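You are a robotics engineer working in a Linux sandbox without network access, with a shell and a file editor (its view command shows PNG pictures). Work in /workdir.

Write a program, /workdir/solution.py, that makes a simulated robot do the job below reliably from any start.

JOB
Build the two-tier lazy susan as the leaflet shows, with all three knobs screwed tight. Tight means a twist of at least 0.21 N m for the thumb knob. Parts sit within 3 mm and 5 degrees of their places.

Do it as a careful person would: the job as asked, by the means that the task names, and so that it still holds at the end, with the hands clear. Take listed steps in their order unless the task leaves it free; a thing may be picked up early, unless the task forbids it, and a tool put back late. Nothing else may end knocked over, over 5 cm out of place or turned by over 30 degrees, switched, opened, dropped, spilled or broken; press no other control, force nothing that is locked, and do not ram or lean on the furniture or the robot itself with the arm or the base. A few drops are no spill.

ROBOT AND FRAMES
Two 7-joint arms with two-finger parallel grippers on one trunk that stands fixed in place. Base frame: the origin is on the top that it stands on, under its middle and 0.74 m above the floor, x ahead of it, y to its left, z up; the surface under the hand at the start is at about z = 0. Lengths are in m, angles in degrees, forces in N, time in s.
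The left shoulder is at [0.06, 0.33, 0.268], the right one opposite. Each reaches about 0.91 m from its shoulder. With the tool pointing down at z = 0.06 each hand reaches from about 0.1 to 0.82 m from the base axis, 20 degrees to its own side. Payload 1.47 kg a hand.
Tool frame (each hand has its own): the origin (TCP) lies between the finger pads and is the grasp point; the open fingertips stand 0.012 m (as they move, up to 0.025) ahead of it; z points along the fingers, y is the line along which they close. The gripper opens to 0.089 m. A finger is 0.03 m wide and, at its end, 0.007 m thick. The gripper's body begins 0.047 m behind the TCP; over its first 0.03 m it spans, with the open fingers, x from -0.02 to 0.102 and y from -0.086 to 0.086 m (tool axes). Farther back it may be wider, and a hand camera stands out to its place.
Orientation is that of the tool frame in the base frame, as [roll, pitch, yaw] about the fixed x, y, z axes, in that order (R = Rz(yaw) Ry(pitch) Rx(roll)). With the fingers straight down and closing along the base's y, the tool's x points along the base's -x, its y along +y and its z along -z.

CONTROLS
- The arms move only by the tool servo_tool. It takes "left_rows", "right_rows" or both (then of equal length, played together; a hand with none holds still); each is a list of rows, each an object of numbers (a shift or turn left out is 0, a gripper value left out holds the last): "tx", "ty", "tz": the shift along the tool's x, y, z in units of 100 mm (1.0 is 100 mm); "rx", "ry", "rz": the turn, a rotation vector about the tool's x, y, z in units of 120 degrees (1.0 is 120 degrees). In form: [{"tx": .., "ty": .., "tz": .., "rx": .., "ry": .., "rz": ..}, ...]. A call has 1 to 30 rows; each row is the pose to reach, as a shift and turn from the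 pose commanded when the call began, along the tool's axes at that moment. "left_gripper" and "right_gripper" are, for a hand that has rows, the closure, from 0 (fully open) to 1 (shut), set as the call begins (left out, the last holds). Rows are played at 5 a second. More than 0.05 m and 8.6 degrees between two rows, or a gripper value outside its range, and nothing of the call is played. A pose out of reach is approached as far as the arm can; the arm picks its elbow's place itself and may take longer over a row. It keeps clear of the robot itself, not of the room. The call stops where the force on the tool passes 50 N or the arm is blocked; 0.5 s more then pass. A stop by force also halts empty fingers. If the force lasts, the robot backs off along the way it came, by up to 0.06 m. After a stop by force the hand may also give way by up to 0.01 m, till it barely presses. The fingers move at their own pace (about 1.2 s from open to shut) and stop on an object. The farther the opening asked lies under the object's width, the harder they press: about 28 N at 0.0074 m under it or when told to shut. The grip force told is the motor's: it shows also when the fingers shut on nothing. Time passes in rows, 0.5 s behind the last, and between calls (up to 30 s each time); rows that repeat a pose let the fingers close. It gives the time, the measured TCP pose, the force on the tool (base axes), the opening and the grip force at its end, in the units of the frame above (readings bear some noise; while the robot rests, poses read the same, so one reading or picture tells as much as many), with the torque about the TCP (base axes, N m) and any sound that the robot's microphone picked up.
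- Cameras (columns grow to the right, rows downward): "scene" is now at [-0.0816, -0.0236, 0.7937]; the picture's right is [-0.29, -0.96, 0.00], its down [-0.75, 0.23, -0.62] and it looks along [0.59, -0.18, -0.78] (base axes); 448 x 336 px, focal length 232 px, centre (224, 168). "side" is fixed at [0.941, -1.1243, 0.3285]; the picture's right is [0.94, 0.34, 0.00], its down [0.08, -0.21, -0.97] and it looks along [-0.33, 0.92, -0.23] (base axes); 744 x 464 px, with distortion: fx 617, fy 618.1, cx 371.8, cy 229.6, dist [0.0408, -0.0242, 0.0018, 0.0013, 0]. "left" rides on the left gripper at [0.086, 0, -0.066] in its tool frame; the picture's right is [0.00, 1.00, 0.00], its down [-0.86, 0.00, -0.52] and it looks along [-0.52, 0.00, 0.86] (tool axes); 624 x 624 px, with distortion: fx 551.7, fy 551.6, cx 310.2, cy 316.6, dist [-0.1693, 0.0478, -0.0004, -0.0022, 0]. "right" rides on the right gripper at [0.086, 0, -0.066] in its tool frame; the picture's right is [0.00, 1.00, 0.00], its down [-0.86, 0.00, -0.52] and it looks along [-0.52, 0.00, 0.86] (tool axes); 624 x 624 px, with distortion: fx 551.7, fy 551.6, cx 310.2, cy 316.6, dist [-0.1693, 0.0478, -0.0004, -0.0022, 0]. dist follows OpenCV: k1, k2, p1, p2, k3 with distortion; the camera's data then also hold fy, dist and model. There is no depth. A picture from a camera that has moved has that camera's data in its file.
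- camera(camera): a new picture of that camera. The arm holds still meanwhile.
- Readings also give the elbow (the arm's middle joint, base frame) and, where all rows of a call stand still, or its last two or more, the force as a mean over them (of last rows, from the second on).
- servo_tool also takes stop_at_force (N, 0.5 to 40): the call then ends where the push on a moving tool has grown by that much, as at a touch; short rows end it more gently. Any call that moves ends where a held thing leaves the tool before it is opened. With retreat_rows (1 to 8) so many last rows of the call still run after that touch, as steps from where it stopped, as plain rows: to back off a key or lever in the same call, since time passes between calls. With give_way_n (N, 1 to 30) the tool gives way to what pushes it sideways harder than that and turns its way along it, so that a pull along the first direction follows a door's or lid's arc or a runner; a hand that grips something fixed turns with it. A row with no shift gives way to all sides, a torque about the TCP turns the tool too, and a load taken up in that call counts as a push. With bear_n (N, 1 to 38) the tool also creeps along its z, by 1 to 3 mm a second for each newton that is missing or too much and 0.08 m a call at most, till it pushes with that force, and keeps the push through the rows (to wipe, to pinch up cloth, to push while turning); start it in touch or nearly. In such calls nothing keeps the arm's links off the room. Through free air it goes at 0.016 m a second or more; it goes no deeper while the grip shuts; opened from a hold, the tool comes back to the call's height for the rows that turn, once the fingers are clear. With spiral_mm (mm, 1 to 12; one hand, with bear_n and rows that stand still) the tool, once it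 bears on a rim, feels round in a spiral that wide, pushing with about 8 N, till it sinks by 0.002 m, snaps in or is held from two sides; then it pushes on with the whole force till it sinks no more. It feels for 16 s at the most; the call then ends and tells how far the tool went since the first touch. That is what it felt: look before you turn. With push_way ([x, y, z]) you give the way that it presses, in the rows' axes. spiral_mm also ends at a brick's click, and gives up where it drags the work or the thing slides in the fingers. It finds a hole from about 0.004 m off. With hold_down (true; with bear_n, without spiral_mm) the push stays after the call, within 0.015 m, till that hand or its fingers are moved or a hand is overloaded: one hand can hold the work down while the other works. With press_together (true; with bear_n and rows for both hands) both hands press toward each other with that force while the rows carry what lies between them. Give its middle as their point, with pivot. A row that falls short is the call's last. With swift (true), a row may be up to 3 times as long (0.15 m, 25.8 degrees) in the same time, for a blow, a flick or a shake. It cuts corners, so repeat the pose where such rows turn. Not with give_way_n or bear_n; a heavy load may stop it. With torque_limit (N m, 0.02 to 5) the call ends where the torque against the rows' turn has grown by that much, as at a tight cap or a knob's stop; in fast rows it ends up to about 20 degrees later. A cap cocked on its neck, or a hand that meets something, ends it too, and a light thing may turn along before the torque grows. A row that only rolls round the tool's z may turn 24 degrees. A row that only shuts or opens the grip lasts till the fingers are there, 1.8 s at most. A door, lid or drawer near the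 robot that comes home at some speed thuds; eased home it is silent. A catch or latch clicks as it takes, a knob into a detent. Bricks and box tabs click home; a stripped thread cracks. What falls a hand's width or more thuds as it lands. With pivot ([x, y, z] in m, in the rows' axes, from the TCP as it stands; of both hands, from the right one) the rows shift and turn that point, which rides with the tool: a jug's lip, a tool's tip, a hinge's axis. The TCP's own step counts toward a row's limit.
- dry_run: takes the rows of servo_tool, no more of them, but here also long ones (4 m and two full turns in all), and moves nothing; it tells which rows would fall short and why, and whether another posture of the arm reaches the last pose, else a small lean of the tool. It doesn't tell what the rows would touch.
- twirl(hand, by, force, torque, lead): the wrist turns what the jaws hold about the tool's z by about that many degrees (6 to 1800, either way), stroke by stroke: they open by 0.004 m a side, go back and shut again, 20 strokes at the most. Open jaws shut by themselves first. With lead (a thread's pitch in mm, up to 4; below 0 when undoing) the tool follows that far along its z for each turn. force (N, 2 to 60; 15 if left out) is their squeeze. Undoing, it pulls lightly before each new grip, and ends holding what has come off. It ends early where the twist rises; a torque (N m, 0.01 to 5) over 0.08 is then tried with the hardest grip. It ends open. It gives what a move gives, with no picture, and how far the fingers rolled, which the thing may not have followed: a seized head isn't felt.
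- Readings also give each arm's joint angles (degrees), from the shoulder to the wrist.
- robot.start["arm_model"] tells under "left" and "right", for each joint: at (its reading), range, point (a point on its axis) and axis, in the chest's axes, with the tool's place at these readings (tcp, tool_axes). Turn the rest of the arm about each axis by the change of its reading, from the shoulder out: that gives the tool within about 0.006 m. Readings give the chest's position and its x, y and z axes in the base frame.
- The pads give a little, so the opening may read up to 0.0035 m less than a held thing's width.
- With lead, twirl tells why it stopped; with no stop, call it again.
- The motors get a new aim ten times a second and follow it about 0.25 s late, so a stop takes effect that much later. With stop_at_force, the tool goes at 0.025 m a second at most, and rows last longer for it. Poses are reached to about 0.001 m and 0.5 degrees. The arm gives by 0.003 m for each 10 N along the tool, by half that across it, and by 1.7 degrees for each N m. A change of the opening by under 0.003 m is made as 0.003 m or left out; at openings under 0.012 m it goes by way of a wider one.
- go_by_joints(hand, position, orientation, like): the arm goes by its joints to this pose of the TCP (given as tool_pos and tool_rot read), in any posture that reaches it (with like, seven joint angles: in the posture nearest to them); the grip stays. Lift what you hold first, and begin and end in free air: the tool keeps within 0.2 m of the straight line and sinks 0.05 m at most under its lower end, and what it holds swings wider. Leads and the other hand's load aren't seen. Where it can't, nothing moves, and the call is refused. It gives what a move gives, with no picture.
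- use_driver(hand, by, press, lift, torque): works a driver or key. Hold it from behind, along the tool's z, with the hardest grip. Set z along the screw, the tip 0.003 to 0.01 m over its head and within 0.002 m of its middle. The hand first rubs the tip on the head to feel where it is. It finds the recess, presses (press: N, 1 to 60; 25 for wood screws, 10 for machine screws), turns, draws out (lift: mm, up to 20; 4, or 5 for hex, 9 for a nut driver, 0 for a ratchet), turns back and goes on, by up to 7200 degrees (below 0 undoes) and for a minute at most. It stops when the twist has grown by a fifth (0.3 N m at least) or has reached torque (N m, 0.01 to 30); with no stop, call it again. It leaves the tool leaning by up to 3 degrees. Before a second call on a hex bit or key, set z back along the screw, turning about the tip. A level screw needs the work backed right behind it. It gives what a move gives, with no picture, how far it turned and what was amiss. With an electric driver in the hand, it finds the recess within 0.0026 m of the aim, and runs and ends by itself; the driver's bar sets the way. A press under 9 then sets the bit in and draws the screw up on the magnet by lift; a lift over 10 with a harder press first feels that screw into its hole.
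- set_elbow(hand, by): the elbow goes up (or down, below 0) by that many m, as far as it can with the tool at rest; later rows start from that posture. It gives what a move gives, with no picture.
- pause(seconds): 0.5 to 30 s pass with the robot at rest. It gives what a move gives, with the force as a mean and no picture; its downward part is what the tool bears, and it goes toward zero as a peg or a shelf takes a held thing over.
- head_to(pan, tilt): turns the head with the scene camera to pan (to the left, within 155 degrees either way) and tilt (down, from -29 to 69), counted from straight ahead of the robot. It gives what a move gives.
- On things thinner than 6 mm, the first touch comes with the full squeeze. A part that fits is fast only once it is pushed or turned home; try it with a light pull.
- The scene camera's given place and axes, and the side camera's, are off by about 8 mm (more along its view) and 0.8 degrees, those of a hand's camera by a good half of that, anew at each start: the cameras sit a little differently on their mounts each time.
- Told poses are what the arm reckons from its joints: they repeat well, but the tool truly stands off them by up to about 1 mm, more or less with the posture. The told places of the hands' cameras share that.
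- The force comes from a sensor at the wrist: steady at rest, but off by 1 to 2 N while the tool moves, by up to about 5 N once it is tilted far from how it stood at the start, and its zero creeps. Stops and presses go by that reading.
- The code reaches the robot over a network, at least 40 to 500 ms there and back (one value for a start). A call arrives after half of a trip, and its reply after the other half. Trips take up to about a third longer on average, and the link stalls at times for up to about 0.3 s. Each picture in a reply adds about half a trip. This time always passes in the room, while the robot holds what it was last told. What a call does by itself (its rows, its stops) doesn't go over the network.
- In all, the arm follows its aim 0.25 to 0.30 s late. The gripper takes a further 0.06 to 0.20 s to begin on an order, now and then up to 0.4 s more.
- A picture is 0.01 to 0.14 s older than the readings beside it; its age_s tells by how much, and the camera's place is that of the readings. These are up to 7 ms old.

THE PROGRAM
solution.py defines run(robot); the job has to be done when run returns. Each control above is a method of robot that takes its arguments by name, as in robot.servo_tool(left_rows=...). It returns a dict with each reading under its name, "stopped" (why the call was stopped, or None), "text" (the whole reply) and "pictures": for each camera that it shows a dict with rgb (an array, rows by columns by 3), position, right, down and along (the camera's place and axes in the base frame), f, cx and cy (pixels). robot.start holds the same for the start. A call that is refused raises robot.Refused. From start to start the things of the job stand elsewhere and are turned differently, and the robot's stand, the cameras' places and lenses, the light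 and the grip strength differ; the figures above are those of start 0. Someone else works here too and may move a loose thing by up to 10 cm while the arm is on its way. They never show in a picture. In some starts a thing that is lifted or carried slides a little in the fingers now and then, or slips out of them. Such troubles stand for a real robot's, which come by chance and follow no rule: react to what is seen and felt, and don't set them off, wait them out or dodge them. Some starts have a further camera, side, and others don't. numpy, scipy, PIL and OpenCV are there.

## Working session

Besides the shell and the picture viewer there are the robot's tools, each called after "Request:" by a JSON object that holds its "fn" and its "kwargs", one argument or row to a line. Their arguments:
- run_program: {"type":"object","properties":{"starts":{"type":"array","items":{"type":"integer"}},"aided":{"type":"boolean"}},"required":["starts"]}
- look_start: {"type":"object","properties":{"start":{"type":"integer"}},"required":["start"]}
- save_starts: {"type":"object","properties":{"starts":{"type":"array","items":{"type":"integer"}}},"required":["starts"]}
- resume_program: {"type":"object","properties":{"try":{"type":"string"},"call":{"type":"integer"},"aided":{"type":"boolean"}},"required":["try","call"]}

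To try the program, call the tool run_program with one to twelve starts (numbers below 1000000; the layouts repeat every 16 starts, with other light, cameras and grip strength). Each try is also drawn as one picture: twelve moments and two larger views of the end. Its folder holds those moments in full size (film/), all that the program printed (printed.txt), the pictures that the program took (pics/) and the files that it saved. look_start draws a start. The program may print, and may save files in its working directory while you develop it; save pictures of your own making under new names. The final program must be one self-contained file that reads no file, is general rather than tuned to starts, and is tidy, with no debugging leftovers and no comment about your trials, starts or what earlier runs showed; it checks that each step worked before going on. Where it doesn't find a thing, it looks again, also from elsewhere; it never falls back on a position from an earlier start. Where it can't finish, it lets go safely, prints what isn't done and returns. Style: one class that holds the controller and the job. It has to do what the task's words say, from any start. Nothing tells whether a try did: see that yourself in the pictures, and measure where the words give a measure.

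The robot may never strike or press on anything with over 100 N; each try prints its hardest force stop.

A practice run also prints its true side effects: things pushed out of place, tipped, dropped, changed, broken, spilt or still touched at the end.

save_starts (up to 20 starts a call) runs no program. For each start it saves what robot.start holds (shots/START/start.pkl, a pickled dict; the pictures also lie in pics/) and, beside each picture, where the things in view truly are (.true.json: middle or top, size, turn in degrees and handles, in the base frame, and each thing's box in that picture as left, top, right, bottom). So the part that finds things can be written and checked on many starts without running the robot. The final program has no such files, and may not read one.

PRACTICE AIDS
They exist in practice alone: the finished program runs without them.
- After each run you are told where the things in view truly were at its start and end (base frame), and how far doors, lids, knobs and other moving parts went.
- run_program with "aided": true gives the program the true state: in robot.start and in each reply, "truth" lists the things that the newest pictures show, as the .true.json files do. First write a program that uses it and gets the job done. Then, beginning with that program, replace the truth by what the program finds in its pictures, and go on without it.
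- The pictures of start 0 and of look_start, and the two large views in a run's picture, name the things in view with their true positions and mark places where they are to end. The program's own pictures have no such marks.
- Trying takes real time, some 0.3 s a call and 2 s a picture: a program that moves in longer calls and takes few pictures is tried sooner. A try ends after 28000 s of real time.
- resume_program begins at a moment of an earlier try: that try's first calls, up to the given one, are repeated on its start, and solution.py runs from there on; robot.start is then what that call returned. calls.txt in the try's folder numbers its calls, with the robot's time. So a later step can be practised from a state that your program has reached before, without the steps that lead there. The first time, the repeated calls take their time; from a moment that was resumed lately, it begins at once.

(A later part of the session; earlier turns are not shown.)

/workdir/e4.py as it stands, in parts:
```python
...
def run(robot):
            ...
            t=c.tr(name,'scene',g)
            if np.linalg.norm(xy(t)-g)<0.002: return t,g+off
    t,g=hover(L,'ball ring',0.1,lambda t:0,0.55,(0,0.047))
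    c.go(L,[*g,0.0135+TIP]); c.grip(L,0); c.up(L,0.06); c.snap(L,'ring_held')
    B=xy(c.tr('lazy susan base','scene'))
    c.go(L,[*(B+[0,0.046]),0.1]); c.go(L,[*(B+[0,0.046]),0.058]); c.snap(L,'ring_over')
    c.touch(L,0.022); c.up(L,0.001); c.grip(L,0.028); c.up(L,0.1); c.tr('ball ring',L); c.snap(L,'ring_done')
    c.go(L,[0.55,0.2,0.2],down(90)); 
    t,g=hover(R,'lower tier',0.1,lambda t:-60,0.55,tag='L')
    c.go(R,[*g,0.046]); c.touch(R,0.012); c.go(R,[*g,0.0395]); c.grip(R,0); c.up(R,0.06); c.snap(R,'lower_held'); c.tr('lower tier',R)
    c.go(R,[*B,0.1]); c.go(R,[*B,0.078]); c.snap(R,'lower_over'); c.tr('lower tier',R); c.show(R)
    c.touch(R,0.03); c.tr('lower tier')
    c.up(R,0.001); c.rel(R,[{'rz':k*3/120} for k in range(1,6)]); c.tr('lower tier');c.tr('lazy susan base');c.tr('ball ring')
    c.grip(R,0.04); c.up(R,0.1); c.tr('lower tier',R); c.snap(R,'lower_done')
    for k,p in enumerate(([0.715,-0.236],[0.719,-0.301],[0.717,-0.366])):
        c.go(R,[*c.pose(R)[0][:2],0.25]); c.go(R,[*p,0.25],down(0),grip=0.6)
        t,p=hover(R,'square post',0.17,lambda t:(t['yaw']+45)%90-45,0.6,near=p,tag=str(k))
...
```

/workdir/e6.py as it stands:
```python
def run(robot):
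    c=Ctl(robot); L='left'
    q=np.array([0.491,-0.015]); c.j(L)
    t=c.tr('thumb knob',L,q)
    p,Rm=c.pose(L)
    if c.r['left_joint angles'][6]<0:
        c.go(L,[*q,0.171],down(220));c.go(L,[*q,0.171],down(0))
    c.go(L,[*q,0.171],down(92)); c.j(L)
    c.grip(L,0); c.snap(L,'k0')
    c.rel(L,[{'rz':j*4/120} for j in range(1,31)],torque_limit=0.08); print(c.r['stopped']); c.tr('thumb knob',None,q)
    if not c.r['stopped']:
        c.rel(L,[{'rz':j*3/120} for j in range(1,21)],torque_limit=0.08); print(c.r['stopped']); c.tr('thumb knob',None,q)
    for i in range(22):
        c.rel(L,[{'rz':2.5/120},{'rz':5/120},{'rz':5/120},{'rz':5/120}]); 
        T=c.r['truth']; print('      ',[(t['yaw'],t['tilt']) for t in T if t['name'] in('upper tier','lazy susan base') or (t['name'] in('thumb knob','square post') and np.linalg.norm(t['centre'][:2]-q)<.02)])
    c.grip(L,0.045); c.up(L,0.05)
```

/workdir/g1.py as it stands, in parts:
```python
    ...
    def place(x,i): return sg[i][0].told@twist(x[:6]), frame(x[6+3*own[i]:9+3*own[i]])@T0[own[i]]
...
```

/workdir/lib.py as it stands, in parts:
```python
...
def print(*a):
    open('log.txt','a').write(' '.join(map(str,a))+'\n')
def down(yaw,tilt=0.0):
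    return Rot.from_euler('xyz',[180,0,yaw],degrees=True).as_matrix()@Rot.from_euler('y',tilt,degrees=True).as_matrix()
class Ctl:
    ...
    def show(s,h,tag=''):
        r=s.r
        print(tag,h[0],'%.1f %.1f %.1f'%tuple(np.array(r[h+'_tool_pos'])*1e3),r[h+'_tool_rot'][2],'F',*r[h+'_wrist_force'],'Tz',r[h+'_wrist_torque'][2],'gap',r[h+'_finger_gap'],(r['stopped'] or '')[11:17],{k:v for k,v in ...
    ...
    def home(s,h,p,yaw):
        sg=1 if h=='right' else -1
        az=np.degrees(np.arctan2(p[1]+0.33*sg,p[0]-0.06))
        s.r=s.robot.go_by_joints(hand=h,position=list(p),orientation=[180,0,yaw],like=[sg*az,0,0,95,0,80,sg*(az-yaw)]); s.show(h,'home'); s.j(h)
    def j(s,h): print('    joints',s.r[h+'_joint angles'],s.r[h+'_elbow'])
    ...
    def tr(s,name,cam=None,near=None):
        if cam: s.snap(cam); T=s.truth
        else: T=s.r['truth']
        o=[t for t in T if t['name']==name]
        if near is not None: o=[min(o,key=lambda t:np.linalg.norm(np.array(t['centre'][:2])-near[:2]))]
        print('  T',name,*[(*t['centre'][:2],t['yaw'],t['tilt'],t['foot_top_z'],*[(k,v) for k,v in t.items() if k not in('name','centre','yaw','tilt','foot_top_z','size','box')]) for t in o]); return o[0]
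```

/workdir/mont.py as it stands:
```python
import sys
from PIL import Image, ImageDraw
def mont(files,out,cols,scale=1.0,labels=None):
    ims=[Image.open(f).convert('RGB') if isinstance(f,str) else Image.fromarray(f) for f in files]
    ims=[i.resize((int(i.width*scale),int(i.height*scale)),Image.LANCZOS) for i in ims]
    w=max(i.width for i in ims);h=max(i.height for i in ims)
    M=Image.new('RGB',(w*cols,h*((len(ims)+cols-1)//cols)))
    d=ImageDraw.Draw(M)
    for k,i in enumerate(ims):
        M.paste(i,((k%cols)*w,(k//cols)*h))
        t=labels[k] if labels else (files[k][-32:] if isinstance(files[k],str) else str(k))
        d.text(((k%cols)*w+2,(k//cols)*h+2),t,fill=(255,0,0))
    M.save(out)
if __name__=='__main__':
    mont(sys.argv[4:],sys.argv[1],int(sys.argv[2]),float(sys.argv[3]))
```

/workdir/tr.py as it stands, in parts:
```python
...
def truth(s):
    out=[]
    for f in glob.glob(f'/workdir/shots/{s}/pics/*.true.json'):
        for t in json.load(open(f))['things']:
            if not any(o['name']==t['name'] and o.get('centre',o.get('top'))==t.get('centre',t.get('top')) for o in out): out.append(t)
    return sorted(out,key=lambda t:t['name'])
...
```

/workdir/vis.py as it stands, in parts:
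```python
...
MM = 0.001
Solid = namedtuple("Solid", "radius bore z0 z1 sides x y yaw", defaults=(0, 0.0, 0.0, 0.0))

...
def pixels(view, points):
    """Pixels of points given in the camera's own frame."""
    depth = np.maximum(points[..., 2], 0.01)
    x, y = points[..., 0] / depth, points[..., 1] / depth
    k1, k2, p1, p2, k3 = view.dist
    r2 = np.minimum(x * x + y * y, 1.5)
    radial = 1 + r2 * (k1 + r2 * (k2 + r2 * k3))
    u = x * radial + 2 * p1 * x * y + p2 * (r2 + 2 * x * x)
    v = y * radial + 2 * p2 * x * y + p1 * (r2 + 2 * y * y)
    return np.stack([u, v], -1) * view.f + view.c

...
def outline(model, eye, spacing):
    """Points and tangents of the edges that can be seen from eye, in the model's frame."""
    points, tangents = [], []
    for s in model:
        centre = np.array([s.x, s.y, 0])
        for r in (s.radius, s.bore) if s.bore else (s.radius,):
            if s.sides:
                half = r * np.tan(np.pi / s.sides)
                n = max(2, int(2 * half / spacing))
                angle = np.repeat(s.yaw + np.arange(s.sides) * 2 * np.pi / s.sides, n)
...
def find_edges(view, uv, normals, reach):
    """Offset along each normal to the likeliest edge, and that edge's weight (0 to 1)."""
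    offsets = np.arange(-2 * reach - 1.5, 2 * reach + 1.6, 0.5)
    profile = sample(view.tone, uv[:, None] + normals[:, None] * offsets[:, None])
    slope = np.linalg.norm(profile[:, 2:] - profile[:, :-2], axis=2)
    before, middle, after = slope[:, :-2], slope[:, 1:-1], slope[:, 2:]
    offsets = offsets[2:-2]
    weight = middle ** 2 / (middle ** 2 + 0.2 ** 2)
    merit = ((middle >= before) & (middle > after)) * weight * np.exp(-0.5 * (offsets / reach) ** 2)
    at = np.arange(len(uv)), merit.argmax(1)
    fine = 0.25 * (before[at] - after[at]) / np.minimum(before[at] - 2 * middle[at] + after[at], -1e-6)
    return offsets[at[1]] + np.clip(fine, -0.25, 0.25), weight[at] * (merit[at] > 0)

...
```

View /workdir/v/a.png

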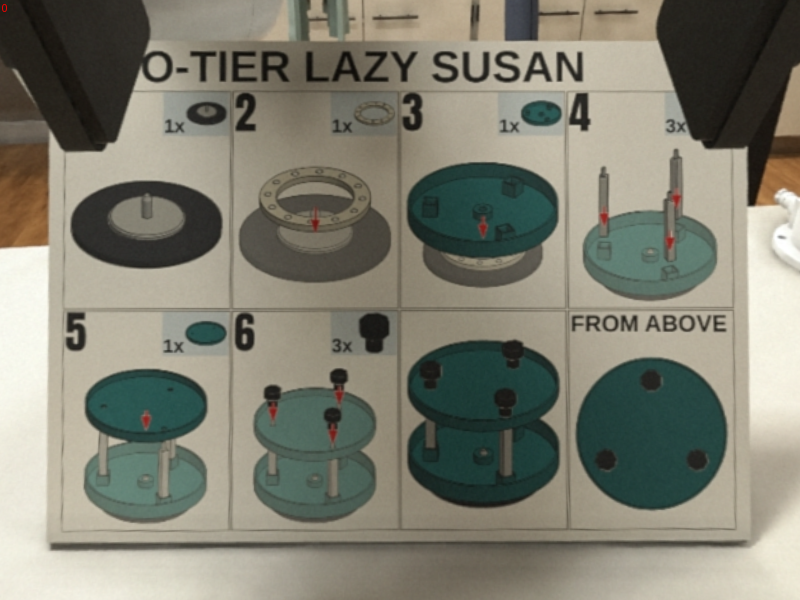

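```bash
cd /workdir; python3 - <<'E'
from dv import *
import glob,os
M=[]
for f in glob.glob('runs/0*/*.pkl'):
    try: v=load(f.split('/')[1],os.path.basename(f)[:-4])
    except Exception: continue
    X=inv(v.tool)@v.told; M.append(np.r_[X[:3,3]*1e3,Rot.from_matrix(X[:3,:3]).as_euler('xyz',degrees=True)])
print(len(M),np.mean(M,0),np.std(M,0))
E
cat > p1.py <<'E'
"""Builds the two-tier lazy susan: ball ring, lower tier, three posts, upper tier, three knobs.

Parts are found by fitting their edges to the hand cameras' pictures. Poses are 4 x 4
matrices in the base frame; a part's own frame has its origin at the middle of its foot.
"""
from collections import namedtuple
from itertools import product
from types import SimpleNamespace

import cv2
import numpy as np
from numpy.linalg import inv, norm
from scipy.optimize import least_squares
from scipy.spatial.transform import Rotation

MM = 0.001
DEG = np.pi / 180


# ---------------------------------------------------------------- poses

def shift(x=0.0, y=0.0, z=0.0):
    pose = np.eye(4)
    pose[:3, 3] = x, y, z
    return pose


def frame(position, rotation):
    pose = shift(*position)
    pose[:3, :3] = rotation.as_matrix()
    return pose


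def turn(axis, degrees):
    return frame((0, 0, 0), Rotation.from_euler(axis, degrees, degrees=True))


def twist(vector):
    """The pose, or stack of poses, for a shift followed by a rotation vector."""
    vector = np.asarray(vector, float)
    pose = np.tile(np.eye(4), vector.shape[:-1] + (1, 1))
    pose[..., :3, :3] = Rotation.from_rotvec(vector[..., 3:]).as_matrix()
    pose[..., :3, 3] = vector[..., :3]
    return pose


def apply(pose, points):
    return np.asarray(points) @ np.swapaxes(pose[..., :3, :3], -1, -2) + pose[..., None, :3, 3]


def wrap(degrees, period=360):
    return (degrees + period / 2) % period - period / 2


def yaw_of(pose):
    return np.degrees(np.arctan2(pose[1, 0], pose[0, 0]))


def tilt_of(pose):
    return np.degrees(np.arccos(np.clip(pose[2, 2], -1, 1)))


def levelled(pose):
    return shift(*pose[:3, 3]) @ turn("z", yaw_of(pose))


def apart(a, b):
    """Horizontal distance between two poses."""
    return norm(a[:2, 3] - b[:2, 3])


def angle_between(a, b):
    return np.degrees(np.arccos(np.clip((np.trace(a[:3, :3].T @ b[:3, :3]) - 1) / 2, -1, 1)))


def span(half, step):
    count = round(half / step)
    return np.arange(-count, count + 1) * step


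def grid(*axes):
    return np.stack(np.meshgrid(*axes, indexing="ij"), -1).reshape(-1, len(axes)).astype(float)


# ---------------------------------------------------------------- shapes

Solid = namedtuple("Solid", "radius bore z0 z1 sides x y yaw")


def solid(radius, z0, z1, bore=0, sides=0):
    """An upright cylinder, or a prism whose radius is half its width over the flats (mm)."""
    return Solid(radius * MM, bore * MM, z0 * MM, z1 * MM, sides, 0.0, 0.0, 0.0)


STATIONS = [turn("z", angle) @ shift(0.066) for angle in (0, 120, 240)]


def at_stations(shape):
    return [shape._replace(x=s[0, 3], y=s[1, 3], yaw=yaw_of(s) * DEG) for s in STATIONS]


SOCKET = solid(9.3, 4, 22, bore=7.2, sides=4)
STUD = solid(3, 100, 113.5)
MODELS = {
    "base": [solid(75, 0, 12), solid(38, 12, 16)],
    "ring": [solid(55, 0, 10, bore=38.8)],
    "lower tier": [solid(95, 0, 24, bore=92), solid(94, 0, 4), solid(12, 4, 14, bore=5.2),
                   *at_stations(SOCKET)],
    "post": [solid(6, 0, 99.5, sides=4), STUD],
    "upper tier": [solid(95, 0, 16, bore=92), solid(94, 0, 4), *at_stations(solid(4, 3.9, 4))],
    "knob": [solid(8, 0, 18), solid(13.4, 18, 29.6)],
}
SEAT_HEIGHT = {"ring": 0.012, "lower tier": 0.022, "post": 0.026, "upper tier": 0.126, "knob": 0.130}
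LEAFLET_LEAN = turn("y", -29)
LEAFLET_DRAWINGS = [(-0.152, 0.063), (-0.051, 0.057), (0.05, 0.076), (0.151, 0.07), (0.05, 0.204), (0.151, 0.178)]

CAMERA_MOUNT = shift(0.0863, 0, -0.067) @ turn("xyz", (-31.14, 0, 90))


def fingertip(gap):
    """How far the fingertips stand ahead of the TCP at this opening."""
    return np.sqrt(0.055 ** 2 - (gap / 2 - 0.009) ** 2) - 0.030


def finger_boxes(gap):
    """Boxes (low corner, high corner) round the fingers, in the tool frame."""
    tip, inner = fingertip(gap), gap / 2
    boxes = [((-0.015, inner, tip - 0.021), (0.015, inner + 0.007, tip)),
             ((-0.015, inner, tip - 0.045), (0.015, inner + 0.013, tip - 0.021)),
             ((-0.018, inner + 0.002, tip - 0.072), (0.018, inner + 0.03, tip - 0.045))]
    return np.sort([np.multiply(box, (1, side, 1)) for box in boxes for side in (1, -1)], axis=1)


def corners(shape, spacing):
    """Points round the lower and the upper end of a solid."""
    count = shape.sides or max(12, int(2 * np.pi * shape.radius / spacing))
    angles = shape.yaw + (np.arange(count) + 0.5) * 2 * np.pi / count
    radius = shape.radius / (np.cos(np.pi / count) if shape.sides else 1)
    ring = np.c_[shape.x + radius * np.cos(angles), shape.y + radius * np.sin(angles)]
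    return np.array([np.c_[ring, np.full(count, z)] for z in (shape.z0, shape.z1)])


def inside(model, points, margin=0.15 * MM):
    hit = np.zeros(points.shape[:-1], bool)
    for shape in model:
        level = (points[..., 2] > shape.z0 + margin) & (points[..., 2] < shape.z1 - margin)
        x, y = points[level, 0] - shape.x, points[level, 1] - shape.y
        r = np.hypot(x, y)
        if shape.sides:
            r *= np.cos(wrap(np.arctan2(y, x) - shape.yaw, 2 * np.pi / shape.sides))
        hit[level] |= (r < shape.radius - margin) & (r > shape.bore + margin if shape.bore else True)
    return hit


def wall_edges(shape, radius, eye, spacing):
    """Yields points and tangents along the edges of a solid's outer or inner wall."""
    centre = np.array([shape.x, shape.y, 0])
    if shape.sides:
        half = radius * np.tan(np.pi / shape.sides)
        count = max(2, int(2 * half / spacing))
        faces = shape.yaw + np.arange(shape.sides) * 2 * np.pi / shape.sides
        angles = np.repeat(faces, count)
        along = np.tile(np.linspace(-0.7, 0.7, count) * half, shape.sides)
        uprights, distance = faces + np.pi / shape.sides, np.hypot(radius, half)
    else:
        count = int(np.clip(2 * np.pi * radius / spacing, 10, 120))
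        angles, along = np.arange(count) * 2 * np.pi / count, np.zeros(count)
        dx, dy, _ = eye - centre
        spread = np.arccos(radius / max(radius, np.hypot(dx, dy)))
        uprights = np.arctan2(dy, dx) + np.array([-spread, spread] if radius == shape.radius else [])
        distance = radius
    outward = np.c_[np.cos(angles), np.sin(angles), 0 * angles]
    tangents = np.c_[-np.sin(angles), np.cos(angles), 0 * angles]
    for z in (shape.z0, shape.z1):
        yield centre + radius * outward + along[:, None] * tangents + (0, 0, z), tangents
    count = min(int((shape.z1 - shape.z0) / spacing / 1.5), 24)
    heights = np.linspace(shape.z0, shape.z1, count + 2)[1:-1]
    for angle in uprights:
        yield (centre + grid(distance * np.cos(angle), distance * np.sin(angle), heights),
               np.tile((0, 0, 1.0), (count, 1)))


def outline(model, eye, spacing):
    """Points and tangents of the edges that can be seen from eye, in the model's frame."""
    edges = [edge for shape in model for radius in (shape.radius, shape.bore) if radius
             for edge in wall_edges(shape, radius, eye, spacing)]
    points, tangents = (np.vstack(column) for column in zip(*edges))
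    rays = (eye - points) / norm(eye - points, axis=1, keepdims=True)
    steps = np.r_[0.6:6:0.7, 6:40:2] * MM
    seen = ~inside(model, points[:, None] + rays[:, None] * steps[:, None]).any(1)
    return points[seen], tangents[seen]


# ---------------------------------------------------------------- pictures

def make_view(picture, gap, correction):
    """A hand camera's picture with its lens, its pose and the tool's pose."""
    axes = np.c_[picture["right"], picture["down"], picture["along"]]
    told = frame(picture["position"], Rotation.from_matrix(axes))
    rgb = np.ascontiguousarray(picture["rgb"], np.uint8)
    view = SimpleNamespace(
        rgb=rgb, tone=cv2.GaussianBlur(np.sqrt(rgb.astype(np.float32) + 8), (0, 0), 0.8),
        focal=np.array([picture["f"], picture.get("fy", picture["f"])]),
        centre=np.array([picture["cx"], picture["cy"]]),
        distortion=np.asarray(picture.get("dist", np.zeros(5)), float),
        told=told, tool=told @ inv(CAMERA_MOUNT), gap=gap, edges=None, dark=None)
    correct_view(view, correction)
    return view


def correct_view(view, correction):
    """Sets the camera's true pose and masks the fingers out."""
    view.pose = view.told @ correction
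    view.hidden = np.ones(view.rgb.shape[:2], np.uint8)
    view.hidden[4:-4, 4:-4] = 0
    for low, high in finger_boxes(view.gap):
        paint(view.hidden, view, apply(view.tool, grid(*zip(low, high))), border=4)


def pixels(view, points):
    """Pixels of points given in the camera's own frame."""
    depth = np.maximum(points[..., 2], 0.01)
    x, y = points[..., 0] / depth, points[..., 1] / depth
    k1, k2, p1, p2, k3 = view.distortion
    r2 = np.minimum(x * x + y * y, 1.5)
    radial = 1 + r2 * (k1 + r2 * (k2 + r2 * k3))
    u = x * radial + 2 * p1 * x * y + p2 * (r2 + 2 * x * x)
    v = y * radial + 2 * p2 * x * y + p1 * (r2 + 2 * y * y)
    return np.stack([u, v], -1) * view.focal + view.centre


def project(view, points):
    return pixels(view, apply(inv(view.pose), points))


def on_plane(view, uv, z):
    """The points at height z that these pixels show."""
    lens = np.vstack([np.c_[np.diag(view.focal), view.centre], (0, 0, 1)])
    xy = cv2.undistortPoints(np.array(uv, float).reshape(-1, 1, 2), lens, view.distortion)[:, 0]
    rays = np.c_[xy, np.ones(len(xy))] @ view.pose[:3, :3].T
    return view.pose[:3, 3] + rays * (z - view.pose[2, 3]) / np.minimum(rays[:, 2:], -0.01)


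def nearest(view, uv):
    """Row and column indices of pixels; those outside the picture fall on its hidden border."""
    rows, columns = view.hidden.shape
    return (np.clip(uv[..., 1] + 0.5, 0, rows - 1).astype(int),
            np.clip(uv[..., 0] + 0.5, 0, columns - 1).astype(int))


def paint(mask, view, points, border=0):
    hull = cv2.convexHull(np.clip(project(view, points), -2000, 3000).round().astype(np.int32))
    cv2.fillConvexPoly(mask, hull, 1)
    if border:
        cv2.polylines(mask, [hull], True, 1, 2 * border)


def silhouette(view, kind, pose, border=0):
    mask = np.zeros_like(view.hidden)
    for shape in MODELS[kind]:
        paint(mask, view, apply(pose, np.vstack(corners(shape, 4 * MM))), border)
    return mask


def without(view, things):
    """A copy of the view in which these (kind, pose) things are masked out."""
    masks = [silhouette(view, kind, pose, border=3) for kind, pose in things]
    return SimpleNamespace(**{**vars(view), "hidden": np.max([view.hidden, *masks], axis=0)})


def colour_mask(view, hues, saturation):
    hsv = cv2.cvtColor(cv2.blur(view.rgb, (5, 5)), cv2.COLOR_RGB2HSV)
    return cv2.inRange(hsv, (hues[0] // 2, int(255 * saturation), 20), (hues[1] // 2, 255, 255)) > 0


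def teal_mask(view):
    return colour_mask(view, (130, 215), 0.25)


def dark_mask(view):
    """Patches that are blacker than their surroundings."""
    if view.dark is None:
        rgb = cv2.blur(view.rgb, (3, 3)).astype(np.float32)
        light = 2 * rgb.max(2) - rgb.min(2)
        size = int(0.045 * view.focal[0] / max(view.pose[2, 3] - 0.1, 0.15))
        view.dark = light < 0.55 * cv2.morphologyEx(light, cv2.MORPH_CLOSE, np.ones((size, size), np.uint8))
        view.dark &= light < 130
    return view.dark & (view.hidden == 0)


def edge_maps(view):
    """For eight directions, how clearly an edge crosses near each pixel (0 to 255)."""
    if view.edges is None:
        dx, dy = (cv2.Sobel(view.tone, cv2.CV_32F, *order, scale=1 / 8) for order in ((1, 0), (0, 1)))
        xx, xy, yy = (dx * dx).sum(2), (dx * dy).sum(2), (dy * dy).sum(2)
        faint = max(0.08, 2.5 * float(np.sqrt(np.median(xx + yy))))
        ways = [(float(np.cos(a)), float(np.sin(a))) for a in np.arange(8) * np.pi / 8]
        slopes = [np.sqrt(np.abs(xx * c * c + xy * 2 * c * s + yy * s * s)) for c, s in ways]
        maps = []
        for k in range(8):
            clear = np.maximum(slopes[k] - 1.5 * slopes[k - 4], 0) ** 2
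            near = cv2.dilate(255 * clear / (clear + faint ** 2), np.ones((3, 3), np.uint8))
            maps.append(cv2.GaussianBlur(near, (0, 0), 1).astype(np.uint8))
        view.edges = np.array(maps)
    return view.edges


# ---------------------------------------------------------------- fitting shapes to pictures

def model_edges(view, model, to_camera):
    """Edge points of a model that face the camera, with their pixels and normals."""
    eye = inv(to_camera)[:3, 3]
    points, tangents = outline(model, eye, 5 * norm(eye) / view.focal[0])
    uv = pixels(view, apply(to_camera, points))
    along = pixels(view, apply(to_camera, points + 0.1 * MM * tangents)) - uv
    return points, uv, along[:, ::-1] * (-1, 1) / (norm(along, axis=1, keepdims=True) + 1e-12)


def edge_scores(views, model, poses):
    """For a stack of similar poses, the share of the model's edges that the pictures bear out."""
    found, seen = np.zeros(len(poses)), np.zeros(len(poses))
    for view in views:
        to_camera = inv(view.pose) @ poses
        middle = to_camera[len(poses) // 2]
        if norm(middle[:2, 3]) > 0.75 * middle[2, 3] + model[0].radius:
            continue
        points, _, normals = model_edges(view, model, middle)
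        if len(points):
            some = slice(None, None, 1 + len(points) // 150)
            ways = np.round(np.arctan2(normals[some, 1], normals[some, 0]) * 8 / np.pi).astype(int) % 8
            at = nearest(view, pixels(view, apply(to_camera, points[some])))
            shown = view.hidden[at] == 0
            found += (edge_maps(view)[(ways, *at)] * shown).mean(1) / 255
            seen += shown.mean(1)
    return found / (seen + 0.3)


def search(views, model, pose, axes, about=None):
    """The best of a grid of shifts and turns of pose, taken in the frame about."""
    about = pose if about is None else about
    poses = about @ twist(grid(*axes)) @ inv(about) @ pose
    return poses[edge_scores(views, model, poses).argmax()]


def find_edges(view, uv, normals, reach):
    """Offset along each normal to the likeliest edge, and that edge's weight (0 to 1)."""
    offsets = span(2 * reach + 1.5, 0.5)
    at = (uv[:, None] + normals[:, None] * offsets[:, None]).astype(np.float32)
    profile = cv2.remap(view.tone, at, None, cv2.INTER_LINEAR, borderMode=cv2.BORDER_REPLICATE)
    slope = norm(profile[:, 2:] - profile[:, :-2], axis=2)
    before, middle, after = slope[:, :-2], slope[:, 1:-1], slope[:, 2:]
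    offsets = offsets[2:-2]
    weight = middle ** 2 / (middle ** 2 + 0.2 ** 2)
    merit = ((middle >= before) & (middle > after)) * weight * np.exp(-0.5 * (offsets / reach) ** 2)
    best = np.arange(len(uv)), merit.argmax(1)
    bend = np.minimum(before[best] - 2 * middle[best] + after[best], -1e-6)
    fine = np.clip(0.25 * (before[best] - after[best]) / bend, -0.25, 0.25)
    return offsets[best[1]] + fine, weight[best] * (merit[best] > 0)


def fit(views, model, pose, freedom, about=None, reach=4):
    """Refines a pose on the pictures' edges; returns it with the share of edges that match.

    freedom is the doubt in the pose along (mm) and round (degrees) the axes of the frame about.
    """
    about = pose if about is None else about
    scale = np.multiply(freedom, [MM] * 3 + [DEG] * 3)
    x, quality = np.zeros(6), 0.0
    for width in np.maximum(reach * 0.7 ** np.arange(7), 1.3):
        trials = about @ twist((x + 1e-3 * np.eye(7, 6, -1)) * scale) @ inv(about) @ pose
        matches = []
        for view in views:
            to_camera = inv(view.pose) @ trials
            points, uv, normals = model_edges(view, model, to_camera[0])
            shown = view.hidden[nearest(view, uv)] == 0
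            if shown.sum() > 5:
                points, uv, normals = points[shown], uv[shown], normals[shown]
                slopes = 1e3 * ((pixels(view, apply(to_camera[1:], points)) - uv) * normals).sum(2).T
                matches.append((slopes, *find_edges(view, uv, normals, width)))
        if not matches:
            return pose, 0.0
        slopes, offsets, weights = (np.concatenate(column) for column in zip(*matches))
        step = np.zeros(6)
        for _ in range(4):
            trust = weights / (1 + ((slopes @ step - offsets) / (0.4 * width)) ** 2) / (1 + width) ** 2
            step = np.linalg.solve(slopes.T * trust @ slopes + np.eye(6), slopes.T * trust @ offsets - x)
        x += step
        quality = float(np.mean(weights * np.exp(-0.5 * (slopes @ step - offsets) ** 2)))
    return about @ twist(x * scale) @ inv(about) @ pose, quality


def sweep(views, model, starts, region, step, count):
    """The best separate places for a model within region (x, y, half depth, half width)."""
    x, y, depth, width = region
    tile = twist(grid(span(12 * step, step), span(12 * step, step), 0, 0, 0, 0))
    peaks = []
    for start, (dx, dy) in product(starts, grid(span(depth, 25 * step), span(width, 25 * step))):
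        poses = tile @ shift(x + dx, y + dy) @ start
        scores = edge_scores(views, model, poses)
        peaks.append((scores.max(), poses[scores.argmax()]))
    return distinct(peaks)[:count]


def distinct(rated):
    """The poses of (rating, pose) pairs, best first, without repeats of the same place."""
    kept = []
    for _, pose in sorted(rated, key=lambda pair: -pair[0]):
        if all(apart(pose, other) > 0.018 for other in kept):
            kept.append(pose)
    return kept


def fit_disc(views, kind, pose, play=0.008):
    """Pose and match of the base, the ring or a tier that lies within play of pose."""
    model = MODELS[kind]
    plain = [shape for shape in model if not (shape.x or shape.y)]
    near = span(play, 1.5 * MM)
    pose = search(views, plain, pose, (near, near, span(play, 3 * MM), 0, 0, 0))
    pose, quality = fit(views, plain, pose, (4, 4, 4, 3, 3, 0))
    if plain == model:
        return pose, quality
    turned = [pose @ turn("z", angle) for angle in range(0, 120, 10)]
    fine = twist(grid(0, 0, 0, 0, 0, span(5 * DEG, DEG)))
    scores = np.array([edge_scores(views, model[-3:], start @ fine) for start in turned])
    row, column = np.unravel_index(scores.argmax(), scores.shape)
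    pose, quality = fit(views, model, turned[row] @ fine[column], (2, 2, 2, 2, 2, 2), reach=2)
    return pose, min(quality, scores.max())


def find_disc(views, kind, region):
    """The base, the ring or a tier within region, as a list of one pose or none."""
    plain = [shape for shape in MODELS[kind] if not (shape.x or shape.y)]
    fits = [fit_disc(views, kind, pose) for pose in sweep(views, plain, [shift(z=0.005)], region, 4 * MM, 4)]
    return distinct([(quality, pose) for pose, quality in fits if quality > 0.33])[:1]


def fit_post(views, pose):
    """Pose and match of a post that stands within a few millimetres of pose."""
    near = span(3 * MM, MM)
    fits = []
    for angle in range(0, 90, 15):
        start = search(views, MODELS["post"], pose @ turn("z", angle), (near, near, 2 * near, 0, 0, 0))
        fits.append(fit(views, MODELS["post"], start, (2, 2, 3, 1, 1, 10), reach=3))
    return max(fits, key=lambda pair: pair[1])


def find_posts(views, region):
    starts = [shift(z=0.007) @ turn("z", angle) for angle in (0, 30, 60)]
    fits = [fit_post(views, pose) for pose in sweep(views, MODELS["post"], starts, region, 2.5 * MM, 6)]
    return distinct([(quality, pose) for pose, quality in fits if quality > 0.42])


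def knob_overlap(views, pose):
    """How well a knob at pose covers a black patch in the pictures (0 to 1)."""
    shares = []
    for view in views:
        shape = silhouette(view, "knob", pose)
        x, y, width, height = cv2.boundingRect(shape)
        window = np.s_[max(y - height // 4, 0):y + height * 5 // 4, max(x - width // 4, 0):x + width * 5 // 4]
        shown, dark = shape[window] > view.hidden[window], dark_mask(view)[window]
        if shown.sum() > 0.9 * shape[window].sum():
            shares.append((shown & dark).sum() / (shown | dark).sum())
    return sum(shares) / max(len(shares), 2)


def find_knobs(views, region):
    """Knobs within region, whether they stand, lie or are upside down."""
    middle = shift(z=0.018)
    spots = []
    for view in views:
        _, _, stats, centres = cv2.connectedComponentsWithStats(dark_mask(view).astype(np.uint8))
        for (*_, width, height, area), centre in zip(stats[1:], centres[1:]):
            if area > max(400, 0.45 * max(width, height) ** 2):
                levels = [shift(*on_plane(view, centre, z)[0]) for z in np.r_[8:50:5, 138:160:5] * MM]
                spots += [(knob_overlap(views, spot @ inv(middle)), spot) for spot in levels]
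    leans = [np.eye(4), turn("y", 180)] + [turn("yz", (80, angle)) for angle in range(0, 360, 45)]
    rated = []
    for spot in distinct([pair for pair in spots if pair[0] > 0.45]):
        if np.all(np.abs(spot[:2, 3] - region[:2]) < region[2:]):
            for k, lean in enumerate(leans):
                freedom = (4, 4, 4, 0, 0, 0) if k < 2 else (4, 4, 4, 20, 12, 0)
                pose, _ = fit(views, MODELS["knob"], spot @ lean @ inv(middle), freedom, spot @ lean, reach=7)
                rated.append((knob_overlap(views, pose), pose))
    return distinct([pair for pair in rated if pair[0] > 0.72])


def find_leaflet(views):
    """Pose of the middle of the leaflet's foot, from the teal drawings on it."""
    drawn = np.array([(0, y + dy, z + dz) for y, z in LEAFLET_DRAWINGS
                      for dy, dz in grid((-0.02, 0.02), (-0.02, 0.02))])
    blank = np.vstack([grid(0, span(0.2, 0.05), (0.003, 0.138)), grid(0, span(0.2, 0.1), (0.04, 0.1)),
                       grid(0, (-0.25, 0.25), (0.05, 0.08, 0.19)), grid(0, (-0.15, -0.05), 0.19)])
    places = grid(np.arange(0.15, 0.55, 0.01), span(0.4, 0.01), 0, 0, 0, span(24 * DEG, 4 * DEG))
    poses = twist(places)
    scores = np.zeros(len(poses))
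    for view in views:
        teal = teal_mask(view) & (view.hidden == 0)
        for points, sign in ((drawn, 1), (blank, -1)):
            scores += sign * teal[nearest(view, project(view, apply(poses @ LEAFLET_LEAN, points)))].sum(1)
    return poses[scores.argmax()] if scores.max() > 10 else None
E
cat > dv.py <<'E'
from p1 import *
import pickle,time
from mont import mont
np.set_printoptions(precision=2,suppress=True,linewidth=200)
def load(run,n,corr=np.eye(4)):
    d=pickle.load(open(f'/workdir/runs/{run}/{n}.pkl','rb'));h=list(d['pictures'])[0]
    v=make_view(d['pictures'][h],d[h+'_finger_gap'],corr);v.d=d;v.hand=h
    return v
def draw(v,items,scale=1,crop=None):
    im=v.rgb.copy()
    cs,_=cv2.findContours(1-v.hidden,cv2.RETR_LIST,cv2.CHAIN_APPROX_NONE);cv2.drawContours(im,cs,-1,(0,90,255),1)
    im=cv2.resize(im,None,fx=scale,fy=scale,interpolation=cv2.INTER_CUBIC)
    al=[]
    for m,T in items:
        _,uv,_=model_edges(v,MODELS[m] if isinstance(m,str) else m,inv(v.pose)@T);uv=uv[v.hidden[nearest(v,uv)]==0]; al.append(uv)
        for p in (uv+0.5)*scale-0.5: cv2.circle(im,(int(round(p[0])),int(round(p[1]))),1,(255,0,0),-1)
    if crop and len(np.vstack(al)):
        a=np.vstack(al);c=((a.min(0)+a.max(0))/2*scale)
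        im=cv2.getRectSubPix(im,(crop,crop),(float(int(c[0]))+.5,float(int(c[1]))+.5))
    return im
NAMES={'base':'lazy susan base','ring':'ball ring','post':'square post','knob':'thumb knob'}
def S(T): return '(%.1f %.1f %.1f y%.1f t%.1f)'%(*(T[:3,3]*1e3),yaw_of(T),tilt_of(T))
E
cat > t1.py <<'E'
from dv import *
import p1,tr
for s in (1,7,8,10):
    run=f'010_start{s}'
    print('==',s,' '.join('%s%s'%(t['name'].split()[-1][0],t['centre'][:2]) for t in tr.truth(s) if t['name'] in('square post','thumb knob','lazy susan leaflet')))
    print('leaf',S(find_leaflet([load(run,'leaf')])@shift(-.098)))
    for h,sg in(('l',1),('r',-1)):
        V=[load(run,f's{h}{i}') for i in range(3)];reg=(0.55,0.29*sg,0.27,0.45)
        for k in ('base','ring','lower tier','upper tier'):
            t=time.time();plain=[x for x in MODELS[k] if not(x.x or x.y)]
            f=sorted([fit_disc(V,k,p) for p in sweep(V,plain,[shift(z=.005)],reg,.004,4)],key=lambda a:-a[1])
            print(h,k,S(f[0][0]),[round(float(q),2) for _,q in f[:2]],end=' | ')
        print('%.1fs'%(time.time()-t));t=time.time()
        starts = [shift(z=0.007) @ turn("z", angle) for angle in (0, 30, 60)]
        f=[fit_post(V,p) for p in sweep(V,MODELS['post'],starts,reg,.0025,6)]
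        print('  posts',*[(S(p) if q>.35 else '')+'%.2f'%q for p,q in f],'%.1fs'%(time.time()-t));t=time.time()
        print('  knobs',*[S(p)+'%.2f'%knob_overlap(V,p) for p in find_knobs(V,reg)],'%.1fs'%(time.time()-t))
E
python3 t1.py
```

```text
155 [ 86.47   0.19 -67.16 -31.13  -0.01  89.98] [0.52 0.44 0.55 0.06 0.06 0.06]
== 1 l[0.264, 0.109] p[0.677, 0.031] p[0.681, -0.034] p[0.68, -0.099] k[0.703, 0.527] k[0.612, 0.65] k[0.689, 0.328]Traceback (most recent call last):
  File "/workdir/t1.py", line 6, in <module>
    print('leaf',S(find_leaflet([load(run,'leaf')])@shift(-.098)))
                   ~~~~~~~~~~~~~~~~~~~~~~~~~~~~~~~~^~~~~~~~~~~~~
ValueError: matmul: Input operand 0 does not have enough dimensions (has 0, gufunc core with signature (n?,k),(k,m?)->(n?,m?) requires 1)
```

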